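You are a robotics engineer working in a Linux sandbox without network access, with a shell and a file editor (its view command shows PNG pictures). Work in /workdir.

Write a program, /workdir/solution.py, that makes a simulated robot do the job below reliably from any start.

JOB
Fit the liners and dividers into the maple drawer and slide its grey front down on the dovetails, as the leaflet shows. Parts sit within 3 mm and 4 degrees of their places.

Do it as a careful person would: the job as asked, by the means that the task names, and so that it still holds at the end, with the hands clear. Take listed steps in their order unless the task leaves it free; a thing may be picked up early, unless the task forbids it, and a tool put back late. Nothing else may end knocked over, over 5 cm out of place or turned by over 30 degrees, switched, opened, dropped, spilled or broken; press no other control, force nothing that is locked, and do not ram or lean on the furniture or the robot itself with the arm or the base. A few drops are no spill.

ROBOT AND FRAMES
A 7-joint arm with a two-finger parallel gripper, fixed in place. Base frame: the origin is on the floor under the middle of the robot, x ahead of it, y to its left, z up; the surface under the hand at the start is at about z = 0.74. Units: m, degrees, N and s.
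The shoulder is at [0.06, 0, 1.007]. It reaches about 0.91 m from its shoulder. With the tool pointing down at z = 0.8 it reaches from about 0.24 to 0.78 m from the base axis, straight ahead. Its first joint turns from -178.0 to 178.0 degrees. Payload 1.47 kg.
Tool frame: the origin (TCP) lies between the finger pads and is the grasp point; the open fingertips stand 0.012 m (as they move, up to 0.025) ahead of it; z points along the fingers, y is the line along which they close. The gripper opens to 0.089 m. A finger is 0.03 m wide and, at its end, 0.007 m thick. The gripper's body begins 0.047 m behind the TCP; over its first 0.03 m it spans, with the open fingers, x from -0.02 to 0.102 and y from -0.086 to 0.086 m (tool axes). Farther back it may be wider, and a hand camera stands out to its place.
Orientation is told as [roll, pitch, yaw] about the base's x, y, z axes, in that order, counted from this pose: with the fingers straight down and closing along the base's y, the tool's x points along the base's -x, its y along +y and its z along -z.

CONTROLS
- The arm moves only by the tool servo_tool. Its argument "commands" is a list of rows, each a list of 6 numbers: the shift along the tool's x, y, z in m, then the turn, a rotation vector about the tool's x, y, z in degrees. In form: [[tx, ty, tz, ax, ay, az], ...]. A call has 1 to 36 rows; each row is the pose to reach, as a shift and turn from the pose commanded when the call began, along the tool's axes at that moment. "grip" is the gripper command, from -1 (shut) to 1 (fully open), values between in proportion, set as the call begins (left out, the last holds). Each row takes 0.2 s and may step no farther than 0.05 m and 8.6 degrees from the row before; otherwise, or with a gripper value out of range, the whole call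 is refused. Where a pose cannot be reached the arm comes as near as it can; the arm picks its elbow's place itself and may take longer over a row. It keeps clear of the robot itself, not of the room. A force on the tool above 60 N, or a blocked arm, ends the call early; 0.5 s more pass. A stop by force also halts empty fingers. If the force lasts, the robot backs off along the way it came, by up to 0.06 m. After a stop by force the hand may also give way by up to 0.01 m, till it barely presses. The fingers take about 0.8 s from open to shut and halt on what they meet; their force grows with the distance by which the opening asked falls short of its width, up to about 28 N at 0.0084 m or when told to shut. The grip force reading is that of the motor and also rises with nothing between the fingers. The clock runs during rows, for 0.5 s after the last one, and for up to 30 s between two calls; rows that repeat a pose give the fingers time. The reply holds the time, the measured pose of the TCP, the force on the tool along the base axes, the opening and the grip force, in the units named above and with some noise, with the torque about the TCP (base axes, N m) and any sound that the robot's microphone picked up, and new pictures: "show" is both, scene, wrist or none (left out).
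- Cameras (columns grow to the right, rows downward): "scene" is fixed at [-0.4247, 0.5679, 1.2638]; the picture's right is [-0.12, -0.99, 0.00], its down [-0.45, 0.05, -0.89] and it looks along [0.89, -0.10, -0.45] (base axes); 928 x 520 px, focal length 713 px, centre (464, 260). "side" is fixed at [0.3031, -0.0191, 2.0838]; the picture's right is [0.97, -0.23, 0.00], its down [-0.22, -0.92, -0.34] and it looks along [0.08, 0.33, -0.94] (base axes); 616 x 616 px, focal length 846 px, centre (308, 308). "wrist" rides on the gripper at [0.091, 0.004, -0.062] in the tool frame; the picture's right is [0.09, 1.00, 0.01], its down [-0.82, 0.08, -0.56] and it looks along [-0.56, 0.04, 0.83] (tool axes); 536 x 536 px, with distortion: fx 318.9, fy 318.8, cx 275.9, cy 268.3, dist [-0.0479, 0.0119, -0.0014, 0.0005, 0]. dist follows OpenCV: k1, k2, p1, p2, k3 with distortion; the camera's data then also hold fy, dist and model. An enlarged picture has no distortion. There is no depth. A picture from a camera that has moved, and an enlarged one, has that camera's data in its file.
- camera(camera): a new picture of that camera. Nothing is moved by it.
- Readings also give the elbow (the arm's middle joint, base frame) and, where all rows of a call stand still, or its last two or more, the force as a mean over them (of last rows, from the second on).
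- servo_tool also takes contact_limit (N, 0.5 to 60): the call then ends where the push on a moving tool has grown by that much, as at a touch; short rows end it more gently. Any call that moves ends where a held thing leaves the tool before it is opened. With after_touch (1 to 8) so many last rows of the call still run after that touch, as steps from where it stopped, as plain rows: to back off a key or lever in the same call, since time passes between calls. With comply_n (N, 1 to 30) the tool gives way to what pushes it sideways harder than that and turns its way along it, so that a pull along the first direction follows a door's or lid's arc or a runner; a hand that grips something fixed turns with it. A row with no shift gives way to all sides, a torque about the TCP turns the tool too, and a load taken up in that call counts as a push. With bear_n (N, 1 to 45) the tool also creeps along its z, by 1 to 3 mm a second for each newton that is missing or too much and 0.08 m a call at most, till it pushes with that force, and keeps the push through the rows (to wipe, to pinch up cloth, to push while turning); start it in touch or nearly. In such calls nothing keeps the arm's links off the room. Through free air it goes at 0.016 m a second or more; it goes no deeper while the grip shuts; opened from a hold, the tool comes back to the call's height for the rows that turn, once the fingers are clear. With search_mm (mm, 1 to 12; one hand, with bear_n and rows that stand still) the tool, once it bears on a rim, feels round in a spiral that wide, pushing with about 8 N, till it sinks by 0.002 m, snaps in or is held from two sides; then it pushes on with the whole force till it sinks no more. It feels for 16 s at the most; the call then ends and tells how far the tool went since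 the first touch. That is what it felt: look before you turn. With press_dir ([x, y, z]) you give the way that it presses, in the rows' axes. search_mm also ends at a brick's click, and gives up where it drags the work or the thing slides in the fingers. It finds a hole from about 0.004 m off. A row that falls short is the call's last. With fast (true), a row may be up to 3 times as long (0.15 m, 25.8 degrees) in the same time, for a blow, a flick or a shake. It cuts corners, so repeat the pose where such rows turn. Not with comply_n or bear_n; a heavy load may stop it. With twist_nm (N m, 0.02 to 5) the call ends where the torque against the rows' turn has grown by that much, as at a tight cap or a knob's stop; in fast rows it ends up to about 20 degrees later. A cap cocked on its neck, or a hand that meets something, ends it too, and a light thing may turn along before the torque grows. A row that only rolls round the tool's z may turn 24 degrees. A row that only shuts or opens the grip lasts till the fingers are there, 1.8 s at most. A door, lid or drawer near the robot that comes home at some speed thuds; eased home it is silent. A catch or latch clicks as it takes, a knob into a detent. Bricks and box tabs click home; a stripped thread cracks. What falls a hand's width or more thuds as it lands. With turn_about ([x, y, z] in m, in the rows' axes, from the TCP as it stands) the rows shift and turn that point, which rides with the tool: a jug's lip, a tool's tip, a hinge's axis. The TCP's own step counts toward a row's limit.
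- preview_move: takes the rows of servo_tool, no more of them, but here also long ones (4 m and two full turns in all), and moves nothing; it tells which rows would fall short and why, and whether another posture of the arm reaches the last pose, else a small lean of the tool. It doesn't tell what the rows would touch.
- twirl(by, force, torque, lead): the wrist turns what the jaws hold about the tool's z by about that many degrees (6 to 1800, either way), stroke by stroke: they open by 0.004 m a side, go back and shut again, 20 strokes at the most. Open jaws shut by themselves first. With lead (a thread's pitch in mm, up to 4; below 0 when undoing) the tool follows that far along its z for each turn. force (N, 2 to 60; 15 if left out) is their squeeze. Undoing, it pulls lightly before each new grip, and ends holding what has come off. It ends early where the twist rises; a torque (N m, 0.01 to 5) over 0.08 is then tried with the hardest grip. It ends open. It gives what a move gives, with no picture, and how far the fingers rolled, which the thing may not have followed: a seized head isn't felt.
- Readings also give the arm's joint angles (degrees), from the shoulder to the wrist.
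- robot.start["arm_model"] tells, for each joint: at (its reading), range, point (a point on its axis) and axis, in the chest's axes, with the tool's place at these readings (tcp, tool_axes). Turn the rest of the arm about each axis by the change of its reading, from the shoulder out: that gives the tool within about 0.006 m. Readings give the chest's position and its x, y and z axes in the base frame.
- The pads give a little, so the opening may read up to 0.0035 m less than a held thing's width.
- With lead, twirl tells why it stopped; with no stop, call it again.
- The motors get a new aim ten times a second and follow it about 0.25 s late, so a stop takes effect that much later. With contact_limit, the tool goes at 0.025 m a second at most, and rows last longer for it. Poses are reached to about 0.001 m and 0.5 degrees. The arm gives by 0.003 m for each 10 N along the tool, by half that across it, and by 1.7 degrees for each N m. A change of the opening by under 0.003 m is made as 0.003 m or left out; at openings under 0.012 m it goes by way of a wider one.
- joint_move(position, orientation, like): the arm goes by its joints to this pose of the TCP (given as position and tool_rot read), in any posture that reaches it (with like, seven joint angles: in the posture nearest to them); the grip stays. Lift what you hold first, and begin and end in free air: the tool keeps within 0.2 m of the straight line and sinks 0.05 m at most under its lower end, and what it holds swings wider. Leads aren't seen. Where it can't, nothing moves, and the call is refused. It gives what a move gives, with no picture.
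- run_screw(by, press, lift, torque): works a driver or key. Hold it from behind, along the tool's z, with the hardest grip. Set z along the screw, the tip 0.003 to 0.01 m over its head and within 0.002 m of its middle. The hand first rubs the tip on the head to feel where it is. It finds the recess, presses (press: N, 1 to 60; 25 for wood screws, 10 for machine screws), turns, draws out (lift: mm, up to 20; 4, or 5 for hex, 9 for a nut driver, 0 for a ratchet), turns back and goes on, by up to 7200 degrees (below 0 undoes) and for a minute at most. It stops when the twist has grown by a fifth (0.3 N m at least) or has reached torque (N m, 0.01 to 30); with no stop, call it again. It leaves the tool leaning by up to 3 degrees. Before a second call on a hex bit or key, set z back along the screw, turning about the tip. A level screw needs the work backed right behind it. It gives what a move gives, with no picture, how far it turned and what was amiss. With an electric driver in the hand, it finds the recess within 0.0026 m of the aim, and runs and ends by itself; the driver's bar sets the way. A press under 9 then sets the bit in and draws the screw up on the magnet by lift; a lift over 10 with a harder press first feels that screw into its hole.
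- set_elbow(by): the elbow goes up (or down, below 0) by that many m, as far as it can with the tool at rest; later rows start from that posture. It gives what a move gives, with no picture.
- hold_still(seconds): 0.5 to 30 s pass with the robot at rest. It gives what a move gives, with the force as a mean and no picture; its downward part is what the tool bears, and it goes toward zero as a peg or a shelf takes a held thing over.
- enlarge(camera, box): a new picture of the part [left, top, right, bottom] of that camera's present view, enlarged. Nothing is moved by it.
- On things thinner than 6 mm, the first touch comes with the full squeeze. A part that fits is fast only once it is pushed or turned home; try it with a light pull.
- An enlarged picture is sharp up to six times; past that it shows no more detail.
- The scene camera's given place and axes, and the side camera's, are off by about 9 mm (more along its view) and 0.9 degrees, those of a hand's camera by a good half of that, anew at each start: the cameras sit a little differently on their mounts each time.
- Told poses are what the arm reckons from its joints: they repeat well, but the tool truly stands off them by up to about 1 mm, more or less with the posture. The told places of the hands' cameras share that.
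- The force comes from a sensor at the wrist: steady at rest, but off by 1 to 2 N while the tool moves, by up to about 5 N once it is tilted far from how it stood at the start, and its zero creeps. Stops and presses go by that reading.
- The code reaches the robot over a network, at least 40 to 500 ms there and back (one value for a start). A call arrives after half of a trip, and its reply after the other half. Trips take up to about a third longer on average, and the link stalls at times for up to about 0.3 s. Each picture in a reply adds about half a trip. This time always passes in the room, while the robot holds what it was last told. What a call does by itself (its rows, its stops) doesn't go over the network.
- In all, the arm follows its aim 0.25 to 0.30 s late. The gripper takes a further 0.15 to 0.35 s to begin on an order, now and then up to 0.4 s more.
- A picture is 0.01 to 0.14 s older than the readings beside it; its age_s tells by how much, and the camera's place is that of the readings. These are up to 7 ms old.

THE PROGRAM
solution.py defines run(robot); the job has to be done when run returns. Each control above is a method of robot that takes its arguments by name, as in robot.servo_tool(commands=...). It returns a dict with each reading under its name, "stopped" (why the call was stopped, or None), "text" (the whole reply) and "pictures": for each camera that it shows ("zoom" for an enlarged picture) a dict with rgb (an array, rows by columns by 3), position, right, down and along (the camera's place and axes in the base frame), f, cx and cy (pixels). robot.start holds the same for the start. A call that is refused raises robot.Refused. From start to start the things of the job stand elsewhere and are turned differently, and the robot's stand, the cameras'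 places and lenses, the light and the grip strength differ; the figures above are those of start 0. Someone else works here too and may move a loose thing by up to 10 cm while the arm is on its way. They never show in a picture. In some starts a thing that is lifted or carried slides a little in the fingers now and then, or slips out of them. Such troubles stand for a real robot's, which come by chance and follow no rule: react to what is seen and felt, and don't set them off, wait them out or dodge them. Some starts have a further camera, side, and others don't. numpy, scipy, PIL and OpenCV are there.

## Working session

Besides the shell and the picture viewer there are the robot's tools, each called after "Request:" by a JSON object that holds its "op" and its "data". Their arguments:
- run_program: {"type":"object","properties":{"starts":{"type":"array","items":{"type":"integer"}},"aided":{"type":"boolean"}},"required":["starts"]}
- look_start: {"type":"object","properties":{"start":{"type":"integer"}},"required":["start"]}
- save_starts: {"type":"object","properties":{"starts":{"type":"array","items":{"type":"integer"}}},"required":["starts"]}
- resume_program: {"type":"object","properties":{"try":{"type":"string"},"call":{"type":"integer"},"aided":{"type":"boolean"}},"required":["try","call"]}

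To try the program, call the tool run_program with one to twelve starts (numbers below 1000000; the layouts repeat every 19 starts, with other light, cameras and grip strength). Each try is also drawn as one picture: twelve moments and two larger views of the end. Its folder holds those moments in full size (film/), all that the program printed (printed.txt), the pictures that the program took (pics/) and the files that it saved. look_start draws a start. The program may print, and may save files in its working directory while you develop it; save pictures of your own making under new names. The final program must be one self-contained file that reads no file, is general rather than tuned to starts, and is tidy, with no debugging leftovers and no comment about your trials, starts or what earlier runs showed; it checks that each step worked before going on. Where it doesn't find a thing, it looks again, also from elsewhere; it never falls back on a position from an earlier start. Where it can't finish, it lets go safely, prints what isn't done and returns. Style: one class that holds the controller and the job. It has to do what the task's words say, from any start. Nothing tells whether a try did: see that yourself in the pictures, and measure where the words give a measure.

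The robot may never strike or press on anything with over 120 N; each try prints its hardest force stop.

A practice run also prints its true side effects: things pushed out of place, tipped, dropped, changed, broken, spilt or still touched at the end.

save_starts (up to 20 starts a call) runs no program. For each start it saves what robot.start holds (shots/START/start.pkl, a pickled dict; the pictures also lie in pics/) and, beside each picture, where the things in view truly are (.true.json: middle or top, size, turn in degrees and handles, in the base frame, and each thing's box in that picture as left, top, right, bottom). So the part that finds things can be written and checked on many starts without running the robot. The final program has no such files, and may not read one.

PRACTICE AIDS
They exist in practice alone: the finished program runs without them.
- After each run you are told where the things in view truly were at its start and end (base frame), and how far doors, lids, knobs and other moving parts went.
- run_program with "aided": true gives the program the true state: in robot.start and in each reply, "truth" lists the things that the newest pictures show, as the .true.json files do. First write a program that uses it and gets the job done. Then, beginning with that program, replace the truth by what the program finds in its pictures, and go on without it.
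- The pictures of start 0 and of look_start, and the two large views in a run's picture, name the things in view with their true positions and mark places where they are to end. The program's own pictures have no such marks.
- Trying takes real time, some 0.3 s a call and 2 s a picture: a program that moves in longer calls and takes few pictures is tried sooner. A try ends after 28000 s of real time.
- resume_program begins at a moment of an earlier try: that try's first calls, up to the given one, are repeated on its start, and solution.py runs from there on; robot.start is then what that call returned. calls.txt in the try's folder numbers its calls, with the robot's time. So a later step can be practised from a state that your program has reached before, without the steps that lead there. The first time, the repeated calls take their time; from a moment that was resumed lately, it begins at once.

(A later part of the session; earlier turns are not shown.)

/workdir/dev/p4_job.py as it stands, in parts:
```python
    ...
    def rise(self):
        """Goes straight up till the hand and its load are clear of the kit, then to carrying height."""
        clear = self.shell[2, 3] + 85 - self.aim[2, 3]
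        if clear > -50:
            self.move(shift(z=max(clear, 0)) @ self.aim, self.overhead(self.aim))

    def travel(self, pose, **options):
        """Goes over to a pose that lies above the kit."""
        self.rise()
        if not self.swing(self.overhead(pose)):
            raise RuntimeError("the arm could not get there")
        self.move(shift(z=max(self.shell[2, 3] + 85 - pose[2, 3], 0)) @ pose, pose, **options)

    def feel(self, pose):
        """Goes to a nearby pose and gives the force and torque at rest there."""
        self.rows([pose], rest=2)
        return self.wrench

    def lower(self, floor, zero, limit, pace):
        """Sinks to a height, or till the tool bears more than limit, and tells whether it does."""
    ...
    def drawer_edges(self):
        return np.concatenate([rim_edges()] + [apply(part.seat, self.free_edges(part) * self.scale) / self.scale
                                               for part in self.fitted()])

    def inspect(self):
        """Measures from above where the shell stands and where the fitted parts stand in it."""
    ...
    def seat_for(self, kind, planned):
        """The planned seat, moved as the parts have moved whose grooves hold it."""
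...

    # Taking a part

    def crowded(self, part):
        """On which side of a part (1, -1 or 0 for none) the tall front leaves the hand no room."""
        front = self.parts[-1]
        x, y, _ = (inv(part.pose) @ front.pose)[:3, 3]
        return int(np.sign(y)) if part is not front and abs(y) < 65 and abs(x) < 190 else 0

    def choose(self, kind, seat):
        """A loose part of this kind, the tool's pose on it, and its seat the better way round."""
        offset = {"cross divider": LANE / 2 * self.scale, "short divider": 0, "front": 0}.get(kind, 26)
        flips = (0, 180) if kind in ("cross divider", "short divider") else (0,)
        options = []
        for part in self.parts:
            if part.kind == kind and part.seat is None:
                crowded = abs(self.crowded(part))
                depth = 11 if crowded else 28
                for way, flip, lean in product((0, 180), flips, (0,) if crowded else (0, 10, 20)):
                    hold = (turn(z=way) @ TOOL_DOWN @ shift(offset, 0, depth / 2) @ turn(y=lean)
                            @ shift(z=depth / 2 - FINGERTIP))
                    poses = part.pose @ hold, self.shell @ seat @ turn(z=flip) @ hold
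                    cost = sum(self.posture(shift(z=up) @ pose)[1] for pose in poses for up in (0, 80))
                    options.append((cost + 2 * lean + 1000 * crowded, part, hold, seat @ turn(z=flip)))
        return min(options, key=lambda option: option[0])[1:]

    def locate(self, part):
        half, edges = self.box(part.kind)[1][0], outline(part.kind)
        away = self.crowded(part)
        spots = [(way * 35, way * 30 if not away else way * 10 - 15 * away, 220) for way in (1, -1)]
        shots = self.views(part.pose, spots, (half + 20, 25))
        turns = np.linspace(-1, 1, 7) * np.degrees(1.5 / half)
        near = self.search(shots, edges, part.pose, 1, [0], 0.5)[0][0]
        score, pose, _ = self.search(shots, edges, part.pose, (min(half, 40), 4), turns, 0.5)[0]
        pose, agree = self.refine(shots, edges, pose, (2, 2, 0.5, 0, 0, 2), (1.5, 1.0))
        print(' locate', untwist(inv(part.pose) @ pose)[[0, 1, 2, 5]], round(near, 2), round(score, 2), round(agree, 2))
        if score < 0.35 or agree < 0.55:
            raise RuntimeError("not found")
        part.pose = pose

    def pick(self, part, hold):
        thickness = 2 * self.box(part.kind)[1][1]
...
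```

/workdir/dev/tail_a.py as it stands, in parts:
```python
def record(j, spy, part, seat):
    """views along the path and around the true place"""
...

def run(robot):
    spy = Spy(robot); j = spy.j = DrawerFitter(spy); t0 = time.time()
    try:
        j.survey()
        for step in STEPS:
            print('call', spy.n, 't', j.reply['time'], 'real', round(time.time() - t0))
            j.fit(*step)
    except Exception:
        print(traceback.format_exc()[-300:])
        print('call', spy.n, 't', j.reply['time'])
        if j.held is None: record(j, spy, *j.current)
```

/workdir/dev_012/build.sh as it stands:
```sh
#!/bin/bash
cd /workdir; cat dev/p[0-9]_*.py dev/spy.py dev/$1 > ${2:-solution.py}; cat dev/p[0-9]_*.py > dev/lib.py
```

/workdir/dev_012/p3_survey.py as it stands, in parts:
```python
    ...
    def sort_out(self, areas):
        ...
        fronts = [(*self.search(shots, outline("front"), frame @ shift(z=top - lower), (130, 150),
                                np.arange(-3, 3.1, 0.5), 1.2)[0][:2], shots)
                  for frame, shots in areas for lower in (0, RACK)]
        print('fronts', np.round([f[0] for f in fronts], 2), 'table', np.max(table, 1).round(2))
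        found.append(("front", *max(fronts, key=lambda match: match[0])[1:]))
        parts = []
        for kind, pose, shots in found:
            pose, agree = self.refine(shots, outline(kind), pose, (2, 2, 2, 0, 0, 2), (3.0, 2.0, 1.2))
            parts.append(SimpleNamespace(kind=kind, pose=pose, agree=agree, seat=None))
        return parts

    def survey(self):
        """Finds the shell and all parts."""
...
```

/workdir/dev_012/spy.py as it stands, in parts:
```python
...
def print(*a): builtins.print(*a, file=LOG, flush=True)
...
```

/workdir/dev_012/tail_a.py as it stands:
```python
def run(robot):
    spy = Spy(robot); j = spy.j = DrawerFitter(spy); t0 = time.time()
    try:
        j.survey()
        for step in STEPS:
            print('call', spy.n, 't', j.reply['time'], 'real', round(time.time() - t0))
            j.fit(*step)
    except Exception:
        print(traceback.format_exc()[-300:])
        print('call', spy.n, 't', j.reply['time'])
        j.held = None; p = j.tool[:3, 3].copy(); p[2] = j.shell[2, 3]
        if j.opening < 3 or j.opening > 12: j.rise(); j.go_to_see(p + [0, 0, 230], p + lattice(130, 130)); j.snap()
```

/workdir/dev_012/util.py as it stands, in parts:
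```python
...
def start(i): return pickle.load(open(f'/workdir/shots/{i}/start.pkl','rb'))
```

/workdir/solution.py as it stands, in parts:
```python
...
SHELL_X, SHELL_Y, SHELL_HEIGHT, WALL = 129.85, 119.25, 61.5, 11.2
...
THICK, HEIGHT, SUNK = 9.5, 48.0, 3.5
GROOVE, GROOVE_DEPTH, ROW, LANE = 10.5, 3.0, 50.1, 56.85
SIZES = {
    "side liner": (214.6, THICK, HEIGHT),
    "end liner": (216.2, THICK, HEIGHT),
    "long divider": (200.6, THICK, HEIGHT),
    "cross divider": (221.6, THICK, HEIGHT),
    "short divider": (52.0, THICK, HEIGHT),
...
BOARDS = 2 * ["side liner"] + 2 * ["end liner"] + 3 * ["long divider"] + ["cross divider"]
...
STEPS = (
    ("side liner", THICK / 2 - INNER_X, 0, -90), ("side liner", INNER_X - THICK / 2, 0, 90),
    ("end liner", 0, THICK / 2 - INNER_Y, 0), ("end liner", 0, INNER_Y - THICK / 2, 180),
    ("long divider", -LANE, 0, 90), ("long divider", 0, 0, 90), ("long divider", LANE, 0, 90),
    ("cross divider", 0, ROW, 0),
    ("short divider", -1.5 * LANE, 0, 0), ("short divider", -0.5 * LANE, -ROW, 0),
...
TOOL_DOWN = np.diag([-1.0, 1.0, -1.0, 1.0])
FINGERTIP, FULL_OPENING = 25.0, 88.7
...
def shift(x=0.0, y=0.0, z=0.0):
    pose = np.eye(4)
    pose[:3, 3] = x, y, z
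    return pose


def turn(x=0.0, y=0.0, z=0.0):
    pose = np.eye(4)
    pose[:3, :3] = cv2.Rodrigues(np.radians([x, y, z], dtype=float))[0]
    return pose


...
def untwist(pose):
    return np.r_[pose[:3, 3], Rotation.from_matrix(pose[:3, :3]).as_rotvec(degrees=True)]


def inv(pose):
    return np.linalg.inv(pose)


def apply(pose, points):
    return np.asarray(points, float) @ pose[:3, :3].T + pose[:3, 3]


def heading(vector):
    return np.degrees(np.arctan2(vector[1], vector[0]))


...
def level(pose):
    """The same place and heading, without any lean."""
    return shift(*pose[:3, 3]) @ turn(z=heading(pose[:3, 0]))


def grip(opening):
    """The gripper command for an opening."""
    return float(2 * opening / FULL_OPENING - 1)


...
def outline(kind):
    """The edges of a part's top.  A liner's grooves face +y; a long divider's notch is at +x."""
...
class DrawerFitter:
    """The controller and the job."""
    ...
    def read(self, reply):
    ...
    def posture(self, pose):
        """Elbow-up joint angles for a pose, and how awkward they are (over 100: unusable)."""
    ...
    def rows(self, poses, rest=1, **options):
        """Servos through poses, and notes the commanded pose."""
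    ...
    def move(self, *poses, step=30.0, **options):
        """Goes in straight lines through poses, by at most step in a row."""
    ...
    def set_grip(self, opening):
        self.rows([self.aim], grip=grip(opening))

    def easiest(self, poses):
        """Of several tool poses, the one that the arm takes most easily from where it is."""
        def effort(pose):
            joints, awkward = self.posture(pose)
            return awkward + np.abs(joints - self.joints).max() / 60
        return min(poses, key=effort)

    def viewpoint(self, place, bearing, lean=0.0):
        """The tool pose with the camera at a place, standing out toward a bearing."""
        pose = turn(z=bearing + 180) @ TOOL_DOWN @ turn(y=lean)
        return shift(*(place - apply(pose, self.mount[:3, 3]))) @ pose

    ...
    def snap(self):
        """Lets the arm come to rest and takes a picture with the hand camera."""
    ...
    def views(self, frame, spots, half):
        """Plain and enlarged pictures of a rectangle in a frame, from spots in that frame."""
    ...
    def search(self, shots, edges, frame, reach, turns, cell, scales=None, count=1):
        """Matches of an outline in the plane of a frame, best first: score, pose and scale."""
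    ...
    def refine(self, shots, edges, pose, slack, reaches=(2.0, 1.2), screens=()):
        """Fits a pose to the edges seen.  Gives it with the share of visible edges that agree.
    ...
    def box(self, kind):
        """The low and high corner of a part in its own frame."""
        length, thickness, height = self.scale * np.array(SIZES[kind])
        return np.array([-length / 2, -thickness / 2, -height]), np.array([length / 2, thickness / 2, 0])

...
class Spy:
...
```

View /tmp/a.png

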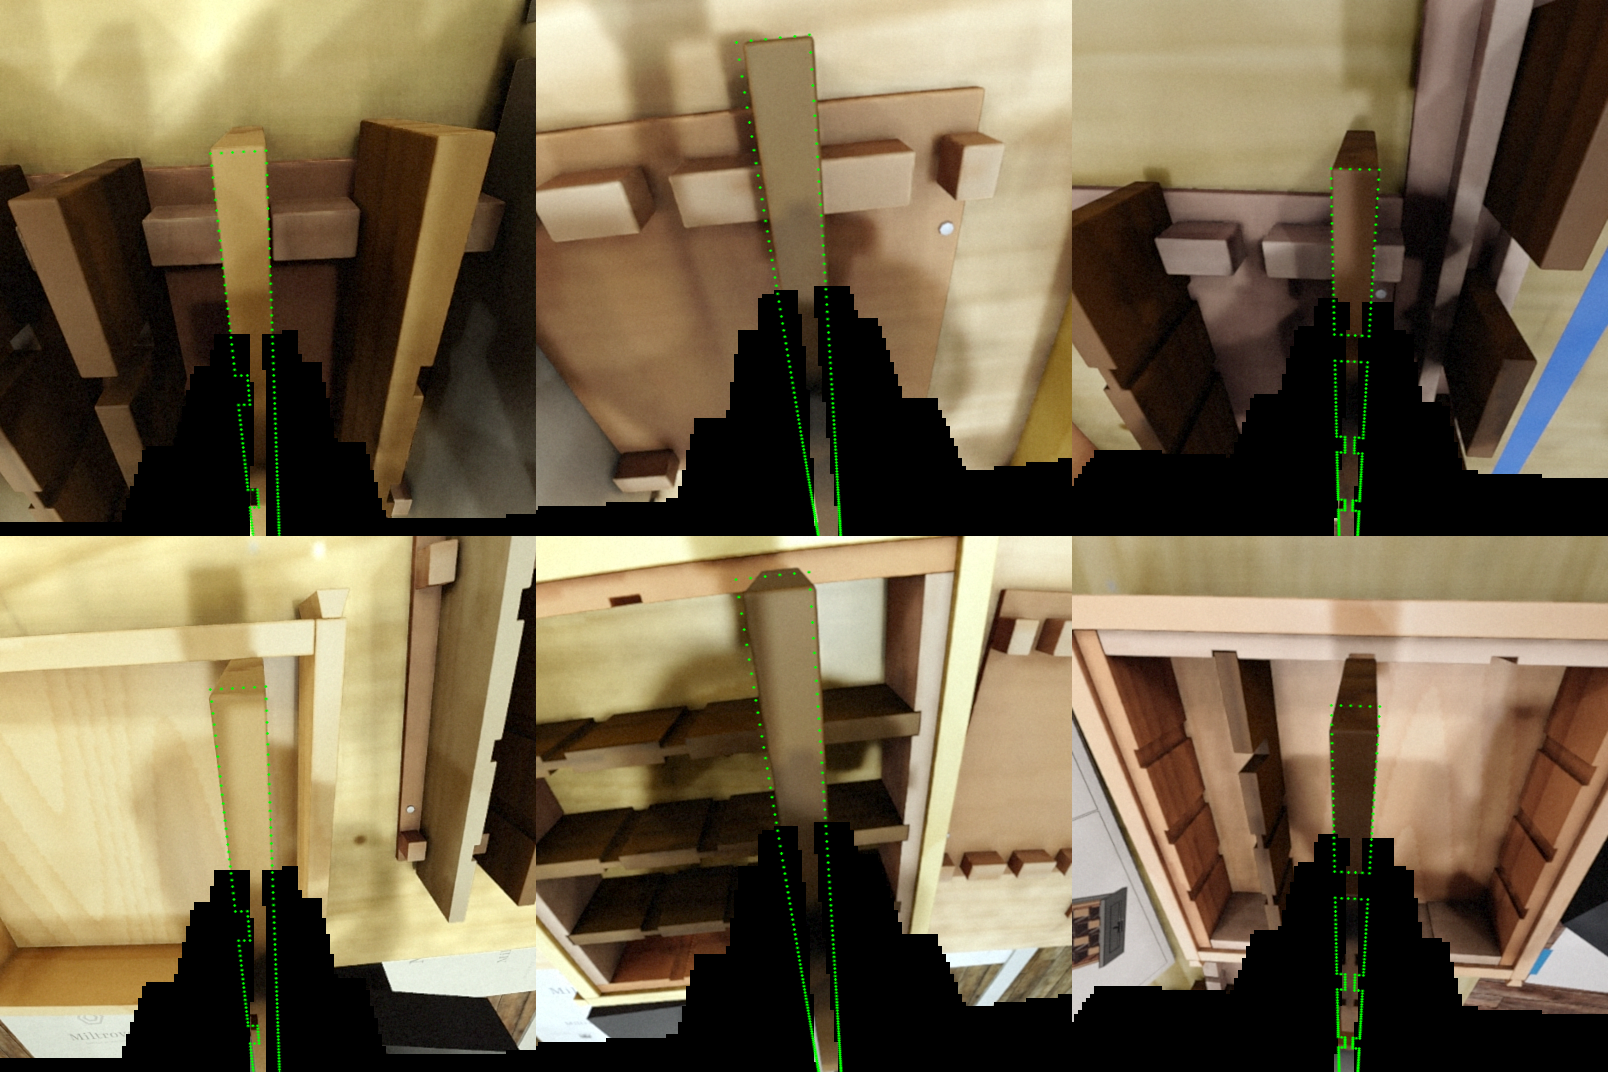

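```bash
cd /workdir; cat > dev/pecks.py <<'E'
import re,glob,sys,numpy as np
from collections import defaultdict
R=[]
for pre in sys.argv[1].split(','):
  for f in sorted(glob.glob(f'runs/{pre}*/log.txt')):
    cur=None
    for l in open(f):
        if l.startswith('=='): cur=dict(run=f.split('/')[1],kind=l[3:l.index('[')].strip(),tries=[],end=0); R.append(cur)
        elif l.startswith(' end'): cur['end']=float(l.split()[2]); cur['z']=float(l.split()[1])
        elif l.startswith('  try'):
            w=l.split(); cur['tries'].append([float(w[i]) for i in (1,2,3,5,7)])
K=defaultdict(list)
for r in R:
    if r['tries']: K[r['kind']].append(r)
for k,v in K.items():
    ok=[r for r in v if r['tries'][-1][3]<22]
    n=[len(r['tries']) for r in ok]
    S=np.array([r['tries'][-1] for r in ok]); E=np.array([r['end'] for r in ok])
    print(k,len(v),'ok',len(ok),'tries',np.bincount(n)[1:],'succ mean',S.mean(0)[:3].round(2),'sd',S.std(0)[:3].round(2),'end',E.mean().round(2),E.std().round(2),'slid',np.sort(S[:,3])[S[:,3].argsort().argsort()>=0][np.sort(S[:,3])>1.5])
if len(sys.argv)>2:
  for r in R:
    if 1<len(r['tries'])<14 and sys.argv[2] in r['kind']: print(r['run'],r['kind'],'end',r['end'],' | '.join('%.1f %.1f %.1f u%.0f a%.1f'%tuple(t) for t in r['tries']))
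E
python3 dev/pecks.py 012,013 ''
```

```text
side liner 46 ok 44 tries [40  0  1  1  1  0  1] succ mean [ 0.05 -0.01  0.02] sd [0.51 0.38 0.16] end -0.03 0.34 slid [ 2.5  3.   9.4 16.6]
end liner 44 ok 44 tries [43  1] succ mean [ 0.09 -0.07 -0.03] sd [0.41 0.44 0.15] end -0.01 0.5 slid [16.7 19.6]
long divider 63 ok 62 tries [58  3  0  0  1] succ mean [0.16 0.04 0.  ] sd [0.42 0.35 0.14] end -0.24 0.53 slid [ 6.  10.5 12.7 20.6 21.4]
cross divider 20 ok 19 tries [16  3] succ mean [ 0.18 -0.08 -0.05] sd [0.34 0.36 0.11] end -0.09 0.5 slid []
short divider 61 ok 56 tries [43  4  2  1  0  1  1  0  1  1  0  0  1  1] succ mean [ 0.06 -0.17  0.02] sd [0.4  0.61 0.21] end -0.45 0.65 slid [ 6.2 11.8]
front 12 ok 11 tries [9 1 0 0 1] succ mean [ 0.07 -0.26 -0.03] sd [0.28 0.26 0.11] end 0.0 0.0 slid []
012_start12 side liner end -0.87 0.0 -0.3 -0.1 u31 a0.3 | -0.3 0.5 -0.1 u30 a0.5 | 0.6 0.1 -0.0 u28 a0.5 | -1.2 -0.5 -0.1 u26 a0.6 | 1.3 -0.8 -0.0 u23 a0.6 | -0.2 1.0 0.3 u23 a0.5 | -1.6 0.8 -0.0 u3 a1.2
012_start13 cross divider end 0.02 0.7 -0.1 -0.1 u45 a0.9 | 0.2 0.7 -0.1 u-0 a-0.1
012_start13 short divider end -0.44 -0.2 0.2 -0.1 u49 a2.2 | 1.4 -0.7 -0.5 u50 a2.6 | -0.1 0.7 -0.3 u47 a1.3 | 0.1 -0.1 -0.4 u47 a0.9 | -0.4 -0.4 -0.4 u48 a-0.6 | -0.8 0.1 0.1 u48 a-0.9 | 0.8 1.2 0.8 u6 a0.7
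012_start16 long divider end 0.51 0.7 0.0 0.1 u54 a0.3 | 0.2 0.4 -0.0 u21 a-0.5
012_start18 short divider end -0.78 0.3 0.3 0.1 u45 a-0.9 | -0.2 -0.3 0.1 u0 a-1.6
012_start18 short divider end 0.11 0.2 0.1 -0.2 u41 a-0.3 | 0.8 0.0 -0.2 u0 a-1.5
012_start18 short divider end -0.81 0.3 0.3 -0.1 u42 a-0.1 | 0.6 0.3 0.0 u42 a-0.1 | -0.3 -0.3 0.1 u41 a-0.1 | -0.4 0.3 0.0 u42 a-0.3 | 1.3 -0.0 -0.1 u42 a-0.9 | 0.3 -0.1 0.6 u-0 a-0.6
012_start3 short divider end -1.03 -0.3 0.0 0.0 u43 a-1.0 | 0.3 -0.1 0.0 u45 a-0.6 | 0.4 1.0 0.0 u-0 a-1.0
012_start5 cross divider end 0.36 0.2 0.1 0.1 u42 a0.4 | -0.4 0.2 0.0 u-1 a0.8
012_start7 front end -0.0 -0.2 0.0 -0.0 u60 a-0.1 | 0.5 -0.5 -0.1 u-0 a-0.3
012_start8 cross divider end -0.72 0.6 0.1 -0.2 u43 a0.5 | -0.6 -0.6 -0.2 u-1 a0.3
012_start8 short divider end -1.19 0.1 -0.3 -0.1 u43 a0.9 | -0.1 0.1 -0.1 u43 a3.7 | -0.1 0.1 0.5 u44 a1.7 | -1.0 -0.9 0.1 u-1 a-0.8
012_start8 short divider end -1.01 -0.5 -0.8 -0.1 u44 a-0.9 | 0.1 -0.8 -0.2 u44 a0.7 | 0.3 -0.1 0.2 u44 a-0.7 | 0.5 0.5 0.3 u46 a0.7 | -0.1 1.1 -0.2 u46 a0.6 | -1.0 0.2 -0.2 u46 a-0.0 | 2.0 -0.1 -0.2 u46 a0.2 | 1.7 -1.2 0.3 u46 a0.7 | 2.1 1.0 0.3 u46 a-0.2 | -0.8 1.7 -0.2 u47 a0.2 | 1.7 -0.2 -0.2 u46 a0.5 | 1.1 2.0 0.3 u46 a0.3 | -0.0 -2.1 0.3 u-1 a-1.1
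012_start8 short divider end -1.01 0.7 -0.3 -0.0 u47 a1.4 | -0.1 -0.9 0.4 u42 a0.8 | -0.8 -0.5 0.4 u44 a1.6 | 0.5 0.4 0.8 u47 a0.9 | -0.1 0.7 0.3 u46 a1.2 | -0.2 0.8 0.8 u47 a1.6 | -1.1 -0.2 0.9 u45 a-1.9 | -0.9 0.8 -0.2 u46 a1.0 | -0.1 -2.2 -0.1 u-1 a-1.1
012_start8 short divider end -0.5 -0.0 -0.4 -0.0 u44 a-1.3 | 0.4 -0.1 -0.0 u45 a-0.5 | 0.3 0.6 -0.0 u47 a1.1 | -0.9 -0.5 -0.4 u43 a-1.8 | -0.5 -0.3 -0.4 u43 a-0.9 | -0.6 -0.2 -0.8 u45 a-0.6 | 0.5 -1.2 0.9 u47 a1.7 | -1.1 0.2 -0.3 u45 a0.3 | 0.0 1.1 0.3 u47 a0.2 | -0.6 -1.9 0.8 u-0 a0.5
012_start9 end liner end -0.46 -0.6 0.2 -0.0 u55 a-0.5 | 0.8 0.1 -0.0 u-0 a-1.0
012_start9 long divider end -0.01 0.4 -0.3 -0.1 u43 a0.1 | -0.5 -0.4 -0.1 u-0 a0.0
013_start21 side liner end -0.6 0.4 -0.3 0.1 u48 a0.9 | -1.2 -0.0 0.2 u32 a-0.8 | 0.1 0.8 0.1 u2 a0.5
013_start23 side liner end -0.31 0.1 0.2 0.1 u58 a-0.3 | -0.1 -0.6 0.1 u58 a-0.5 | -0.1 -0.2 0.1 u58 a-0.5 | 1.0 0.1 0.1 u9 a0.6
013_start23 long divider end -0.52 -0.4 -0.5 0.1 u42 a0.5 | 0.3 -0.0 0.1 u44 a0.5 | -0.2 0.3 0.1 u42 a0.0 | 0.7 -0.6 0.1 u45 a-0.1 | -1.0 -0.0 -0.1 u10 a-0.7
013_start28 side liner end 0.64 -0.5 0.1 0.2 u53 a-0.7 | 0.4 0.2 0.1 u51 a-0.6 | -0.0 1.3 0.2 u52 a-0.5 | 0.8 -0.1 0.2 u49 a-0.0 | -0.6 -0.8 0.1 u-0 a0.3
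013_start28 long divider end -1.27 0.1 0.5 -0.1 u57 a-0.3 | -0.2 -0.7 -0.1 u-1 a-0.9
013_start28 short divider end 1.42 0.1 0.2 -0.0 u46 a-0.7 | -0.3 -0.4 -0.0 u46 a-1.2 | 1.5 -0.5 -0.0 u-3 a-1.2
013_start28 short divider end -1.93 0.0 -0.2 -0.1 u43 a0.2 | -0.1 0.4 -0.1 u-2 a0.4
013_start31 front end 0.0 0.2 0.1 -0.2 u64 a-0.0 | -0.1 -0.3 -0.0 u60 a0.1 | -0.8 0.4 -0.2 u64 a0.0 | 1.2 -0.0 -0.2 u63 a-0.5 | -0.1 -0.3 0.0 u0 a-0.0
013_start34 short divider end -1.44 0.0 -0.2 0.2 u43 a0.3 | 0.1 -0.2 0.2 u-0 a0.6
```

```bash
cd /workdir; for f in runs/013*/log.txt; do echo -n "$(echo $f | cut -d/ -f2) "; awk '/^ end/{printf "%s%.1f ", ($2==0?"t":""), ($4>0.45? $3+$6 : 9)}' $f; echo; echo -n "      align x: "; grep '^ align' $f | tr -d '[]' | awk '{printf "%.1f ", $2}'; echo;  echo -n "      locate x: "; grep '^ locate' $f | tr -d '[]' | awk '{printf "%.1f ", $2}'; echo; echo -n "      locate z: "; grep '^ locate' $f | tr -d '[]' | awk '{printf "%.1f ", $4}'; echo; done
```

```text
013_start20 0.5 -0.2 -0.7 -0.0 -0.3 0.1 0.3 0.2 -0.3 -0.1 9.0 -0.4 t9.0 
      align x: -0.3 0.5 0.2 0.2 0.3 0.1 0.2 0.3 0.6 0.4 0.2 0.4 0.1 
      locate x: 0.2 0.2 0.1 0.2 -0.1 -0.0 0.0 -0.2 0.2 0.2 0.3 0.5 -0.2 
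      locate z: -0.1 -0.2 -0.7 0.1 -0.4 0.0 0.1 -0.5 -0.4 0.2 0.0 -0.0 -0.3 
013_start21 t-1.2 -0.6 0.2 9.0 -0.7 -0.7 -0.8 -1.2 -0.7 0.1 9.0 
      align x: 0.2 0.9 0.9 0.3 -0.1 0.1 0.4 -0.5 -0.3 
      locate x: 0.4 -0.1 -0.2 0.4 0.2 -0.3 2.5 -0.2 0.3 -0.6 1.0 19.3 
      locate z: 0.1 0.5 -1.4 -2.0 -0.9 -0.2 0.1 -0.0 -0.8 -1.4 -1.9 0.1 
013_start22 -0.5 
      align x: -0.3 
      locate x: 0.1 
      locate z: -0.0 
013_start23 0.2 -0.1 0.2 -0.1 -0.2 -0.5 -0.3 -0.4 -0.3 0.5 -0.4 0.1 0.1 t9.0 
      align x: -0.5 -0.1 -0.1 -0.6 0.3 -0.4 0.1 -0.2 -0.4 -0.0 -0.1 -0.0 -0.2 
      locate x: -0.0 -0.2 -0.2 0.1 -0.0 0.8 0.0 0.1 0.1 -0.7 -0.5 -0.7 -0.7 0.6 
      locate z: -0.1 -0.5 -0.5 -0.5 0.2 -0.0 -0.2 0.2 0.8 0.4 0.1 0.2 0.4 -0.7 
013_start24 -0.0 -0.2 -0.2 -0.6 -0.7 -0.1 -0.3 -0.8 
      align x: 0.8 0.0 0.3 -0.0 -0.7 
      locate x: 0.1 1.1 0.4 0.1 0.2 -0.6 -3.5 -0.2 
      locate z: 0.6 -1.2 -0.8 0.1 0.0 -0.3 -0.3 -1.3 
013_start25 t9.0 t0.2 t0.6 t-0.1 -0.1 -0.0 -0.1 t-0.8 
      align x: -0.4 -0.2 0.1 -0.1 -0.3 -0.3 -0.1 0.3 
      locate x: -0.2 0.4 -0.1 -0.3 0.0 -0.1 -0.1 0.8 
      locate z: 0.2 1.5 0.1 0.2 -0.2 0.2 0.1 1.2 
013_start28 0.2 1.5 0.4 -0.6 -1.6 -1.2 -1.2 0.9 1.7 9.0 -1.8 -0.2 t9.0 
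      align x: 0.7 0.0 1.4 0.4 -0.8 -0.3 0.1 0.1 1.1 1.2 0.9 1.5 0.7 
      locate x: 0.8 0.4 -0.2 0.0 0.7 0.8 -0.1 -0.7 1.9 0.8 0.6 -0.1 -0.1 
      locate z: -0.3 0.8 -1.1 -1.2 -0.1 -0.2 -0.9 -1.5 -4.0 -1.8 -1.8 -1.0 -0.6 
013_start29 -0.0 0.4 -0.5 1.2 0.8 -0.5 0.3 -0.8 -1.4 -1.1 -0.8 -0.4 t9.0 
      align x: 0.0 0.3 0.0 0.4 0.4 -0.5 0.1 -0.6 0.1 0.0 -0.3 -0.2 0.3 
      locate x: 0.2 0.1 0.2 0.1 -0.2 0.1 -0.1 0.3 0.0 0.1 0.3 0.4 0.6 
      locate z: -0.7 -0.3 -0.8 -0.1 -0.5 -0.2 -0.3 0.2 0.1 0.3 0.8 0.6 -0.6 
013_start31 -0.1 -0.5 -0.2 -0.2 -0.2 -0.3 0.0 0.3 -0.7 -0.5 0.6 0.5 t9.0 
      align x: 0.3 0.6 0.6 0.6 -0.2 0.2 0.3 0.2 0.2 0.2 0.1 0.6 0.4 
      locate x: -0.1 0.4 -0.1 -0.1 -0.5 0.0 -0.2 -0.1 0.4 0.5 -0.1 0.2 0.3 
      locate z: 0.1 -0.6 -1.1 -0.6 0.1 1.2 0.5 0.7 0.1 -0.1 0.4 1.1 -0.2 
013_start32 -0.3 -0.1 -0.1 0.2 0.1 -0.3 0.2 
      align x: -0.1 -0.0 0.0 0.3 -0.4 0.1 
      locate x: 0.1 -0.1 0.1 0.2 0.2 0.1 19.0 
      locate z: -0.4 -0.2 -0.1 -0.4 -0.4 0.1 0.2 
013_start33 -0.5 -0.0 0.4 -0.1 -0.6 -0.4 -0.7 -0.3 -1.1 0.1 -0.6 -0.8 t9.0 
      align x: -0.1 -0.0 -0.0 0.2 -0.1 -0.1 -0.0 0.4 0.2 0.7 -0.0 0.3 -0.3 
      locate x: 0.2 0.1 0.0 0.1 0.2 0.1 0.1 0.1 0.2 -0.3 0.1 -0.1 -0.1 
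      locate z: -1.1 0.2 -0.1 0.1 0.4 0.6 0.3 0.6 -1.0 -0.0 -0.6 -0.7 -0.1 
013_start34 0.3 0.2 0.1 0.4 -0.1 -0.1 -0.1 -0.3 0.2 -2.0 -1.2 -0.5 t9.0 
      align x: 0.4 1.0 0.7 0.5 0.4 0.4 1.1 0.7 -0.1 -0.1 0.1 0.7 0.6 
      locate x: 0.5 -0.1 -0.1 -0.0 -0.7 -0.3 -0.3 -0.6 0.5 0.7 0.6 0.0 1.0 
      locate z: 0.0 -0.6 -0.6 -0.2 -0.4 0.1 -0.4 -1.1 -1.6 -1.4 0.1 -0.1 -0.8 
```

```bash
cd /workdir; python3 - <<'E'
p='dev/p4_job.py'; s=open(p).read()
a=s.index('    # Taking a part')
s=s[:a]+'''    # Taking a part

    def crowded(self, part):
        """On which side of a part (1, -1 or 0 for none) the tall front leaves the hand no room."""
        front = self.parts[-1]
        x, y, _ = (inv(part.pose) @ front.pose)[:3, 3]
        return int(np.sign(y)) if part is not front and abs(y) < 65 and abs(x) < 190 else 0

    def choose(self, kind, seat):
        """A loose part of this kind, the tool's pose on it, and its seat the better way round."""
        offset = LANE / 2 * self.scale if kind == "cross divider" else 0
        flips = (0, 180) if kind in ("cross divider", "short divider") else (0,)
        options = []
        for part in self.parts:
            if part.kind == kind and part.seat is None:
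                crowded = abs(self.crowded(part))
                depth = 11 if crowded else 28
                for way, flip, lean in product((0, 180), flips, (0,) if crowded else (0, 10, 20)):
                    hold = (turn(z=way) @ TOOL_DOWN @ shift(offset, 0, depth / 2) @ turn(y=lean)
                            @ shift(z=depth / 2 - FINGERTIP))
                    poses = part.pose @ hold, self.shell @ seat @ turn(z=flip) @ hold
                    poses = [shift(z=up) @ pose for pose in poses for up in (0, 80)] + [self.lookout(part, hold)]
                    cost = sum(self.posture(pose)[1] for pose in poses)
                    options.append((cost + 2 * lean + 1000 * crowded, part, hold, seat @ turn(z=flip)))
        return min(options, key=lambda option: option[0])[1:]

    def locate(self, part):
        """Looks for a part that stands upright about where it was, and tells whether it is there."""
        half, edges = self.box(part.kind)[1][0], outline(part.kind)
        away = self.crowded(part)
        spots = [(way * 35, way * 10 - 15 * away if away else way * 30, 220) for way in (1, -1)]
        shots = self.views(part.pose, spots, (half + 35, 25))
        turns = np.linspace(-1, 1, 7) * np.degrees(1.5 / half)
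        score, pose, _ = self.search(shots, edges, part.pose, (40, 3), turns, 0.5)[0]
        pose, agree = self.refine(shots, edges, pose, (2, 2, 0, 0, 0, 2), (1.5, 1.0))
        print(' locate', untwist(inv(part.pose) @ pose)[[0, 1, 2, 5]], round(score, 2), round(agree, 2))
        if score > 0.42 and agree > 0.6:
            part.pose, part.astray = pose, False
        return not part.astray

    def lookout(self, part, hold):
        """A tool pose much like the hold, with the camera close above the end of the part."""
        half = self.box(part.kind)[1][0]
        over = np.sign(hold[0, 0]) * (half - 10) if half > 50 else 0
        return self.viewpoint(apply(part.pose, [over, 0, 140]), heading((part.pose @ hold)[:3, 0]), 18)

    def sight(self, part, hold):
        """Measures from close by where along its slot a part stands."""
        half, thickness, _ = self.box(part.kind)[1] * (1, 2, 0)
        self.travel(self.lookout(part, hold), grip=grip(thickness + 8))
        shot = self.snap()
        ends = np.array([[(x, y + dy, 0) for dy in (-1.6, 1.6)] for x in (-half, half) for y in (-2.4, -0.8, 0.8, 2.4)])
        eye = (inv(part.pose) @ shot.told)[0, 3]
        pose, agree = self.refine([shot], outline(part.kind), part.pose, (0, 2, 0, 0, 0, 1))
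        y = untwist(inv(part.pose) @ pose)[[1, 5]]
        pose, found = self.refine([shot], ends[np.abs(ends[:, 0, 0] - eye) < 50] / self.scale, pose,
                                  (2, 0, 0, 0, 0, 0), (2.5, 1.2))
        print(' end 0', untwist(inv(part.pose) @ pose)[0].round(2), round(found, 2), 'y', y, round(agree, 2))
        if agree < 0.4 or found < 0.3:
            part.astray = True
            raise RuntimeError("it no longer stood where it had been seen")
        return part.pose @ shift((inv(part.pose) @ pose)[0, 3])

    def pick(self, part, hold):
        pose = upright = self.sight(part, hold)
        self.move(shift(z=45) @ pose @ hold)
        zero, side = self.feel(self.aim), self.crowded(part)
        if side:
            pose = upright @ shift(y=-side) @ turn(x=8 * side)
            self.move(shift(z=18) @ pose @ hold)
            self.move(shift(z=7) @ pose @ hold, step=1.5, contact_limit=5)
            pose = upright @ shift(y=-5 * side) @ turn(x=8 * side)
            self.move(shift(z=7) @ pose @ hold, step=1)
        if self.lower((pose @ hold)[2, 3], zero, 2, 0.5 if side else 3):
            self.feel(shift(z=1.5) @ self.aim)
        part.astray = True
        self.clasp(pose, 2 * self.box(part.kind)[1][1])
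        print(' shut', self.opening, self.reply['grasp_force'], self.wrench - zero, untwist(self.held @ hold)[:3])
        self.move(pose @ shift(z=25) @ inv(self.held), upright @ shift(0, -9 * side, 55) @ inv(self.held), step=4)

    def clasp(self, pose, width):
        """Shuts the fingers on a part of this width that has this pose."""
        self.rows([self.aim], rest=3, grip=-1)
        if abs(self.opening - width) > 3.5:
            self.set_grip(max(self.opening, width) + 8)
            raise RuntimeError("the fingers did not get hold of it")
        astray = (inv(self.aim) @ self.tool)[:3, 3]
        self.held = shift(-astray[0], 0, -astray[2]) @ inv(self.aim) @ pose

    def let_go(self, back=36):
        """Opens the fingers a little and draws them back."""
        self.held = None
        self.set_grip(self.opening + 6)
        self.move(self.aim @ shift(z=-back), step=12)

    def set_down(self, pose):
        """Stands the held part at a pose, or on whatever it meets on the way down."""
        tool = pose @ inv(self.held)
        self.travel(shift(z=60) @ tool)
        self.lower(tool[2, 3] - 6, self.feel(self.aim), 3.5, 1.5)
        self.let_go()

    # Fitting a part

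    def square_up(self, seat):
        """Presses a divider that is held off its middle on top of the others, so that it hangs level."""
        rest = self.shell @ shift(0, -18, HEIGHT * self.scale) @ seat @ inv(self.held)
        self.travel(shift(z=32) @ rest)
        self.lower(rest[2, 3] - 5, self.feel(self.aim), 7, 1.5)
        print(' square', self.tool[2, 3] - rest[2, 3], self.wrench)
        self.move(shift(z=28) @ rest)

    def align(self, part):
        """The shell's pose as the camera sees it from the arm's present posture."""
        shot = self.snap()
        screens = [(part.kind, shift(z=-slid) @ shot.tool @ self.held) for slid in (0, 20)]
        shell, agree = self.refine([shot], self.drawer_edges(), self.shell, (2, 2, 1, 0, 0, 1), (3.0, 2.0, 1.2), screens)
        print(' align', untwist(inv(self.shell) @ shell)[[0, 1, 2, 5]], round(agree, 2), self.opening)
        if agree < 0.7:
            raise RuntimeError("the shell no longer stood where it had been seen")
        return shell

    def insert(self, part, seat):
        """Lowers the held part into its seat.  Where it catches, it tries the likeliest spot not yet ruled out."""
        entry = {"front": SHELL_HEIGHT, "side liner": HEIGHT + SUNK}.get(part.kind, HEIGHT) * self.scale
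        half = self.box(part.kind)[1][0]
        above = self.shell @ seat @ shift(z=entry + 28) @ inv(self.held)
        if part.kind == "cross divider":
            self.square_up(seat)
            self.move(above)
        else:
            self.travel(above)
        frame = self.align(part) @ seat

        def tool(up, offset=(0, 0, 0)):
            return frame @ shift(offset[0], offset[1], up) @ turn(z=np.degrees(offset[2] / half)) @ inv(self.held)

        def passes(offset, at):
            miss = offset - gaps
            along = miss[..., 0] * np.sign(at) if abs(at) > 0.7 and part.kind in BOARDS else np.abs(miss[..., 0])
            return expit((0.8 - along) / 0.15) * expit((0.7 - np.abs(miss[..., 1] + at * miss[..., 2])) / 0.15)

        zero = self.feel(tool(entry + 26))
        rng = np.random.default_rng(0)
        gaps = rng.normal(size=(3000, 3)) * rng.choice([0.4, 0.4, 1.0], (3000, 1)) * (1.3, 1, half / 250)
        belief = np.ones(len(gaps))
        for _ in range(10):
            bears = (self.lower(tool(entry - 7)[2, 3], zero, 0.9, 0.6)
                     or self.lower(tool(-5)[2, 3], zero, 2.5, 0.8 if part.kind == "cross divider" else 1.5))
            load = self.wrench - zero
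            x, y, up, _, _, yaw = untwist(inv(frame) @ self.tool @ self.held)
            at = (inv(self.held)[0, 3] - 1000 * (load[3:] @ frame[:3, 1]) / max(load[2], 0.1)) / half
            print('  try %.2f %.2f %.2f up %.1f at %.2f' % (x, y, yaw, up, at), bears, self.opening)
            if up < 20:
                self.let_go()
                return up
            belief *= 1 - 0.95 * passes(np.array([x, y, np.radians(yaw) * half]), np.clip(at, -1, 1))
            trials = gaps[rng.choice(len(gaps), 150, p=belief / belief.sum()), None]
            offset = trials[np.argmax((passes(trials, -1) * passes(trials, 1)) @ belief), 0]
            self.rows([shift(z=3) @ self.aim, shift(z=3) @ self.aim, tool(up + 2.5, offset)])
        raise RuntimeError("it would not go in")

    def push_home(self, seat):
        """Slides a standing liner against its wall with the fingers' edges, low down."""
        face = self.shell @ seat @ shift(0, THICK / 2 * self.scale + 16, FINGERTIP - 1 - HEIGHT * self.scale)
        home = self.easiest([face @ turn(z=way) @ TOOL_DOWN for way in (90, -90)])

        def tool(gap):
            return shift(*(gap * face[:3, 1])) @ home
        self.travel(shift(z=60) @ tool(26), grip=grip(60))
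        self.move(tool(26), step=4, contact_limit=6)
        self.move(tool(2), tool(0), tool(-1.5), step=2)
        self.move(tool(8), step=4)

    def fit(self, kind, x, y, yaw):
        top = (SIZES["front"][2] - SHELL_HEIGHT if kind == "front" else -SUNK) * self.scale
        for _ in range(4):
            for part in self.parts:
                if part.astray and not self.locate(part):
                    raise RuntimeError("not found")
            part, hold, planned = self.choose(kind, shift(x * self.scale, y * self.scale, top) @ turn(z=yaw))
            seat = self.seat_for(kind, planned)
            print('==', kind, untwist(inv(planned) @ seat)[[0, 1, 5]], 'from', untwist(inv(self.bench) @ part.pose)[[0, 1, 2, 5]])
            self.current = part, seat
            try:
                self.pick(part, hold)
                self.insert(part, seat @ shift(y=19 if "liner" in kind else 0))
                break
            except RuntimeError as error:
                print(' SETBACK', error, self.tool[2, 3] - (part.pose @ hold)[2, 3], self.reply['time'])
                if self.held is not None:
                    self.set_down(part.pose)
        else:
            raise RuntimeError("gave up")
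        if "liner" in kind:
            self.push_home(planned)
        part.seat, part.planned, part.astray = seat, planned, False
        self.inspect()
'''
open(p,'w').write(s)
p='dev/p3_survey.py'; s=open(p).read()
s=s.replace("SimpleNamespace(kind=kind, pose=pose, agree=agree, seat=None)","SimpleNamespace(kind=kind, pose=pose, home=pose, agree=agree, seat=None, astray=False)")
open(p,'w').write(s)
s=open('dev/tail_a.py').read()
s=s[:s.index('def run(')]+'''
def drop(j, spy, step, rng):
    kind, x, y, yaw = step
    top = (SIZES["front"][2] - SHELL_HEIGHT if kind == "front" else -SUNK) * j.scale
    part, hold, seat = j.choose(kind, shift(x * j.scale, y * j.scale, top) @ turn(z=yaw))
    if 'liner' in kind: seat = seat @ shift(y=19)
    mode = rng.choice(['start', 'start', 'start', 'mid', 'seat'])
    try:
        j.pick(part, hold); j.rise()
        goal = j.shell @ seat @ inv(j.held); d = (goal - j.aim)[:3, 3] * (1, 1, 0); u = d / np.linalg.norm(d)
        if mode == 'seat':
            j.travel(shift(*rng.normal(size=2), rng.uniform(60, 130)) @ goal); j.held = None; j.set_grip(22)
        else:
            if mode == 'mid': j.move(shift(*(d * rng.uniform(0.2, 0.8))) @ j.aim @ turn(z=rng.uniform(-25, 25)))
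            v, w = rng.uniform(10, 30), rng.uniform(-4, 4); j.held = None
            j.rows([shift(*(u * v * k)) @ j.aim @ turn(z=w * k) for k in range(1, 6)], grip=grip(22))
    except RuntimeError as e:
        mode = str(e)
    print('DROP', kind, mode, spy.n)
    return part, seat


def run(robot):
    spy = Spy(robot); j = spy.j = DrawerFitter(spy); t0 = time.time()
    rng = np.random.default_rng(int(robot.start['pictures']['wrist']['rgb'].sum()))
    try:
        j.survey()
        k = rng.integers(0, 11)
        for step in STEPS[:k]:
            print('call', spy.n, 't', j.reply['time'], 'real', round(time.time() - t0))
            j.fit(*step)
        done = set()
        for step in STEPS[k:12]:
            if step[0] in done or (len(done) >= 2 and 'short' not in step[0]): continue
            done.add(step[0])
            part, seat = drop(j, spy, step, rng)
            record(j, spy, part, seat)
    except Exception:
        print(traceback.format_exc()[-300:])
        print('call', spy.n, 't', j.reply['time'])
        if j.held is None: record(j, spy, *j.current)
'''
open('dev/tail_drop.py','w').write(s)
E
dev/build.sh tail_drop.py; python3 -c "import ast;ast.parse(open('solution.py').read())"; rm -f runs/00[1-9]*/log.pkl runs/010*/log.pkl
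```

```text
(no output)
```

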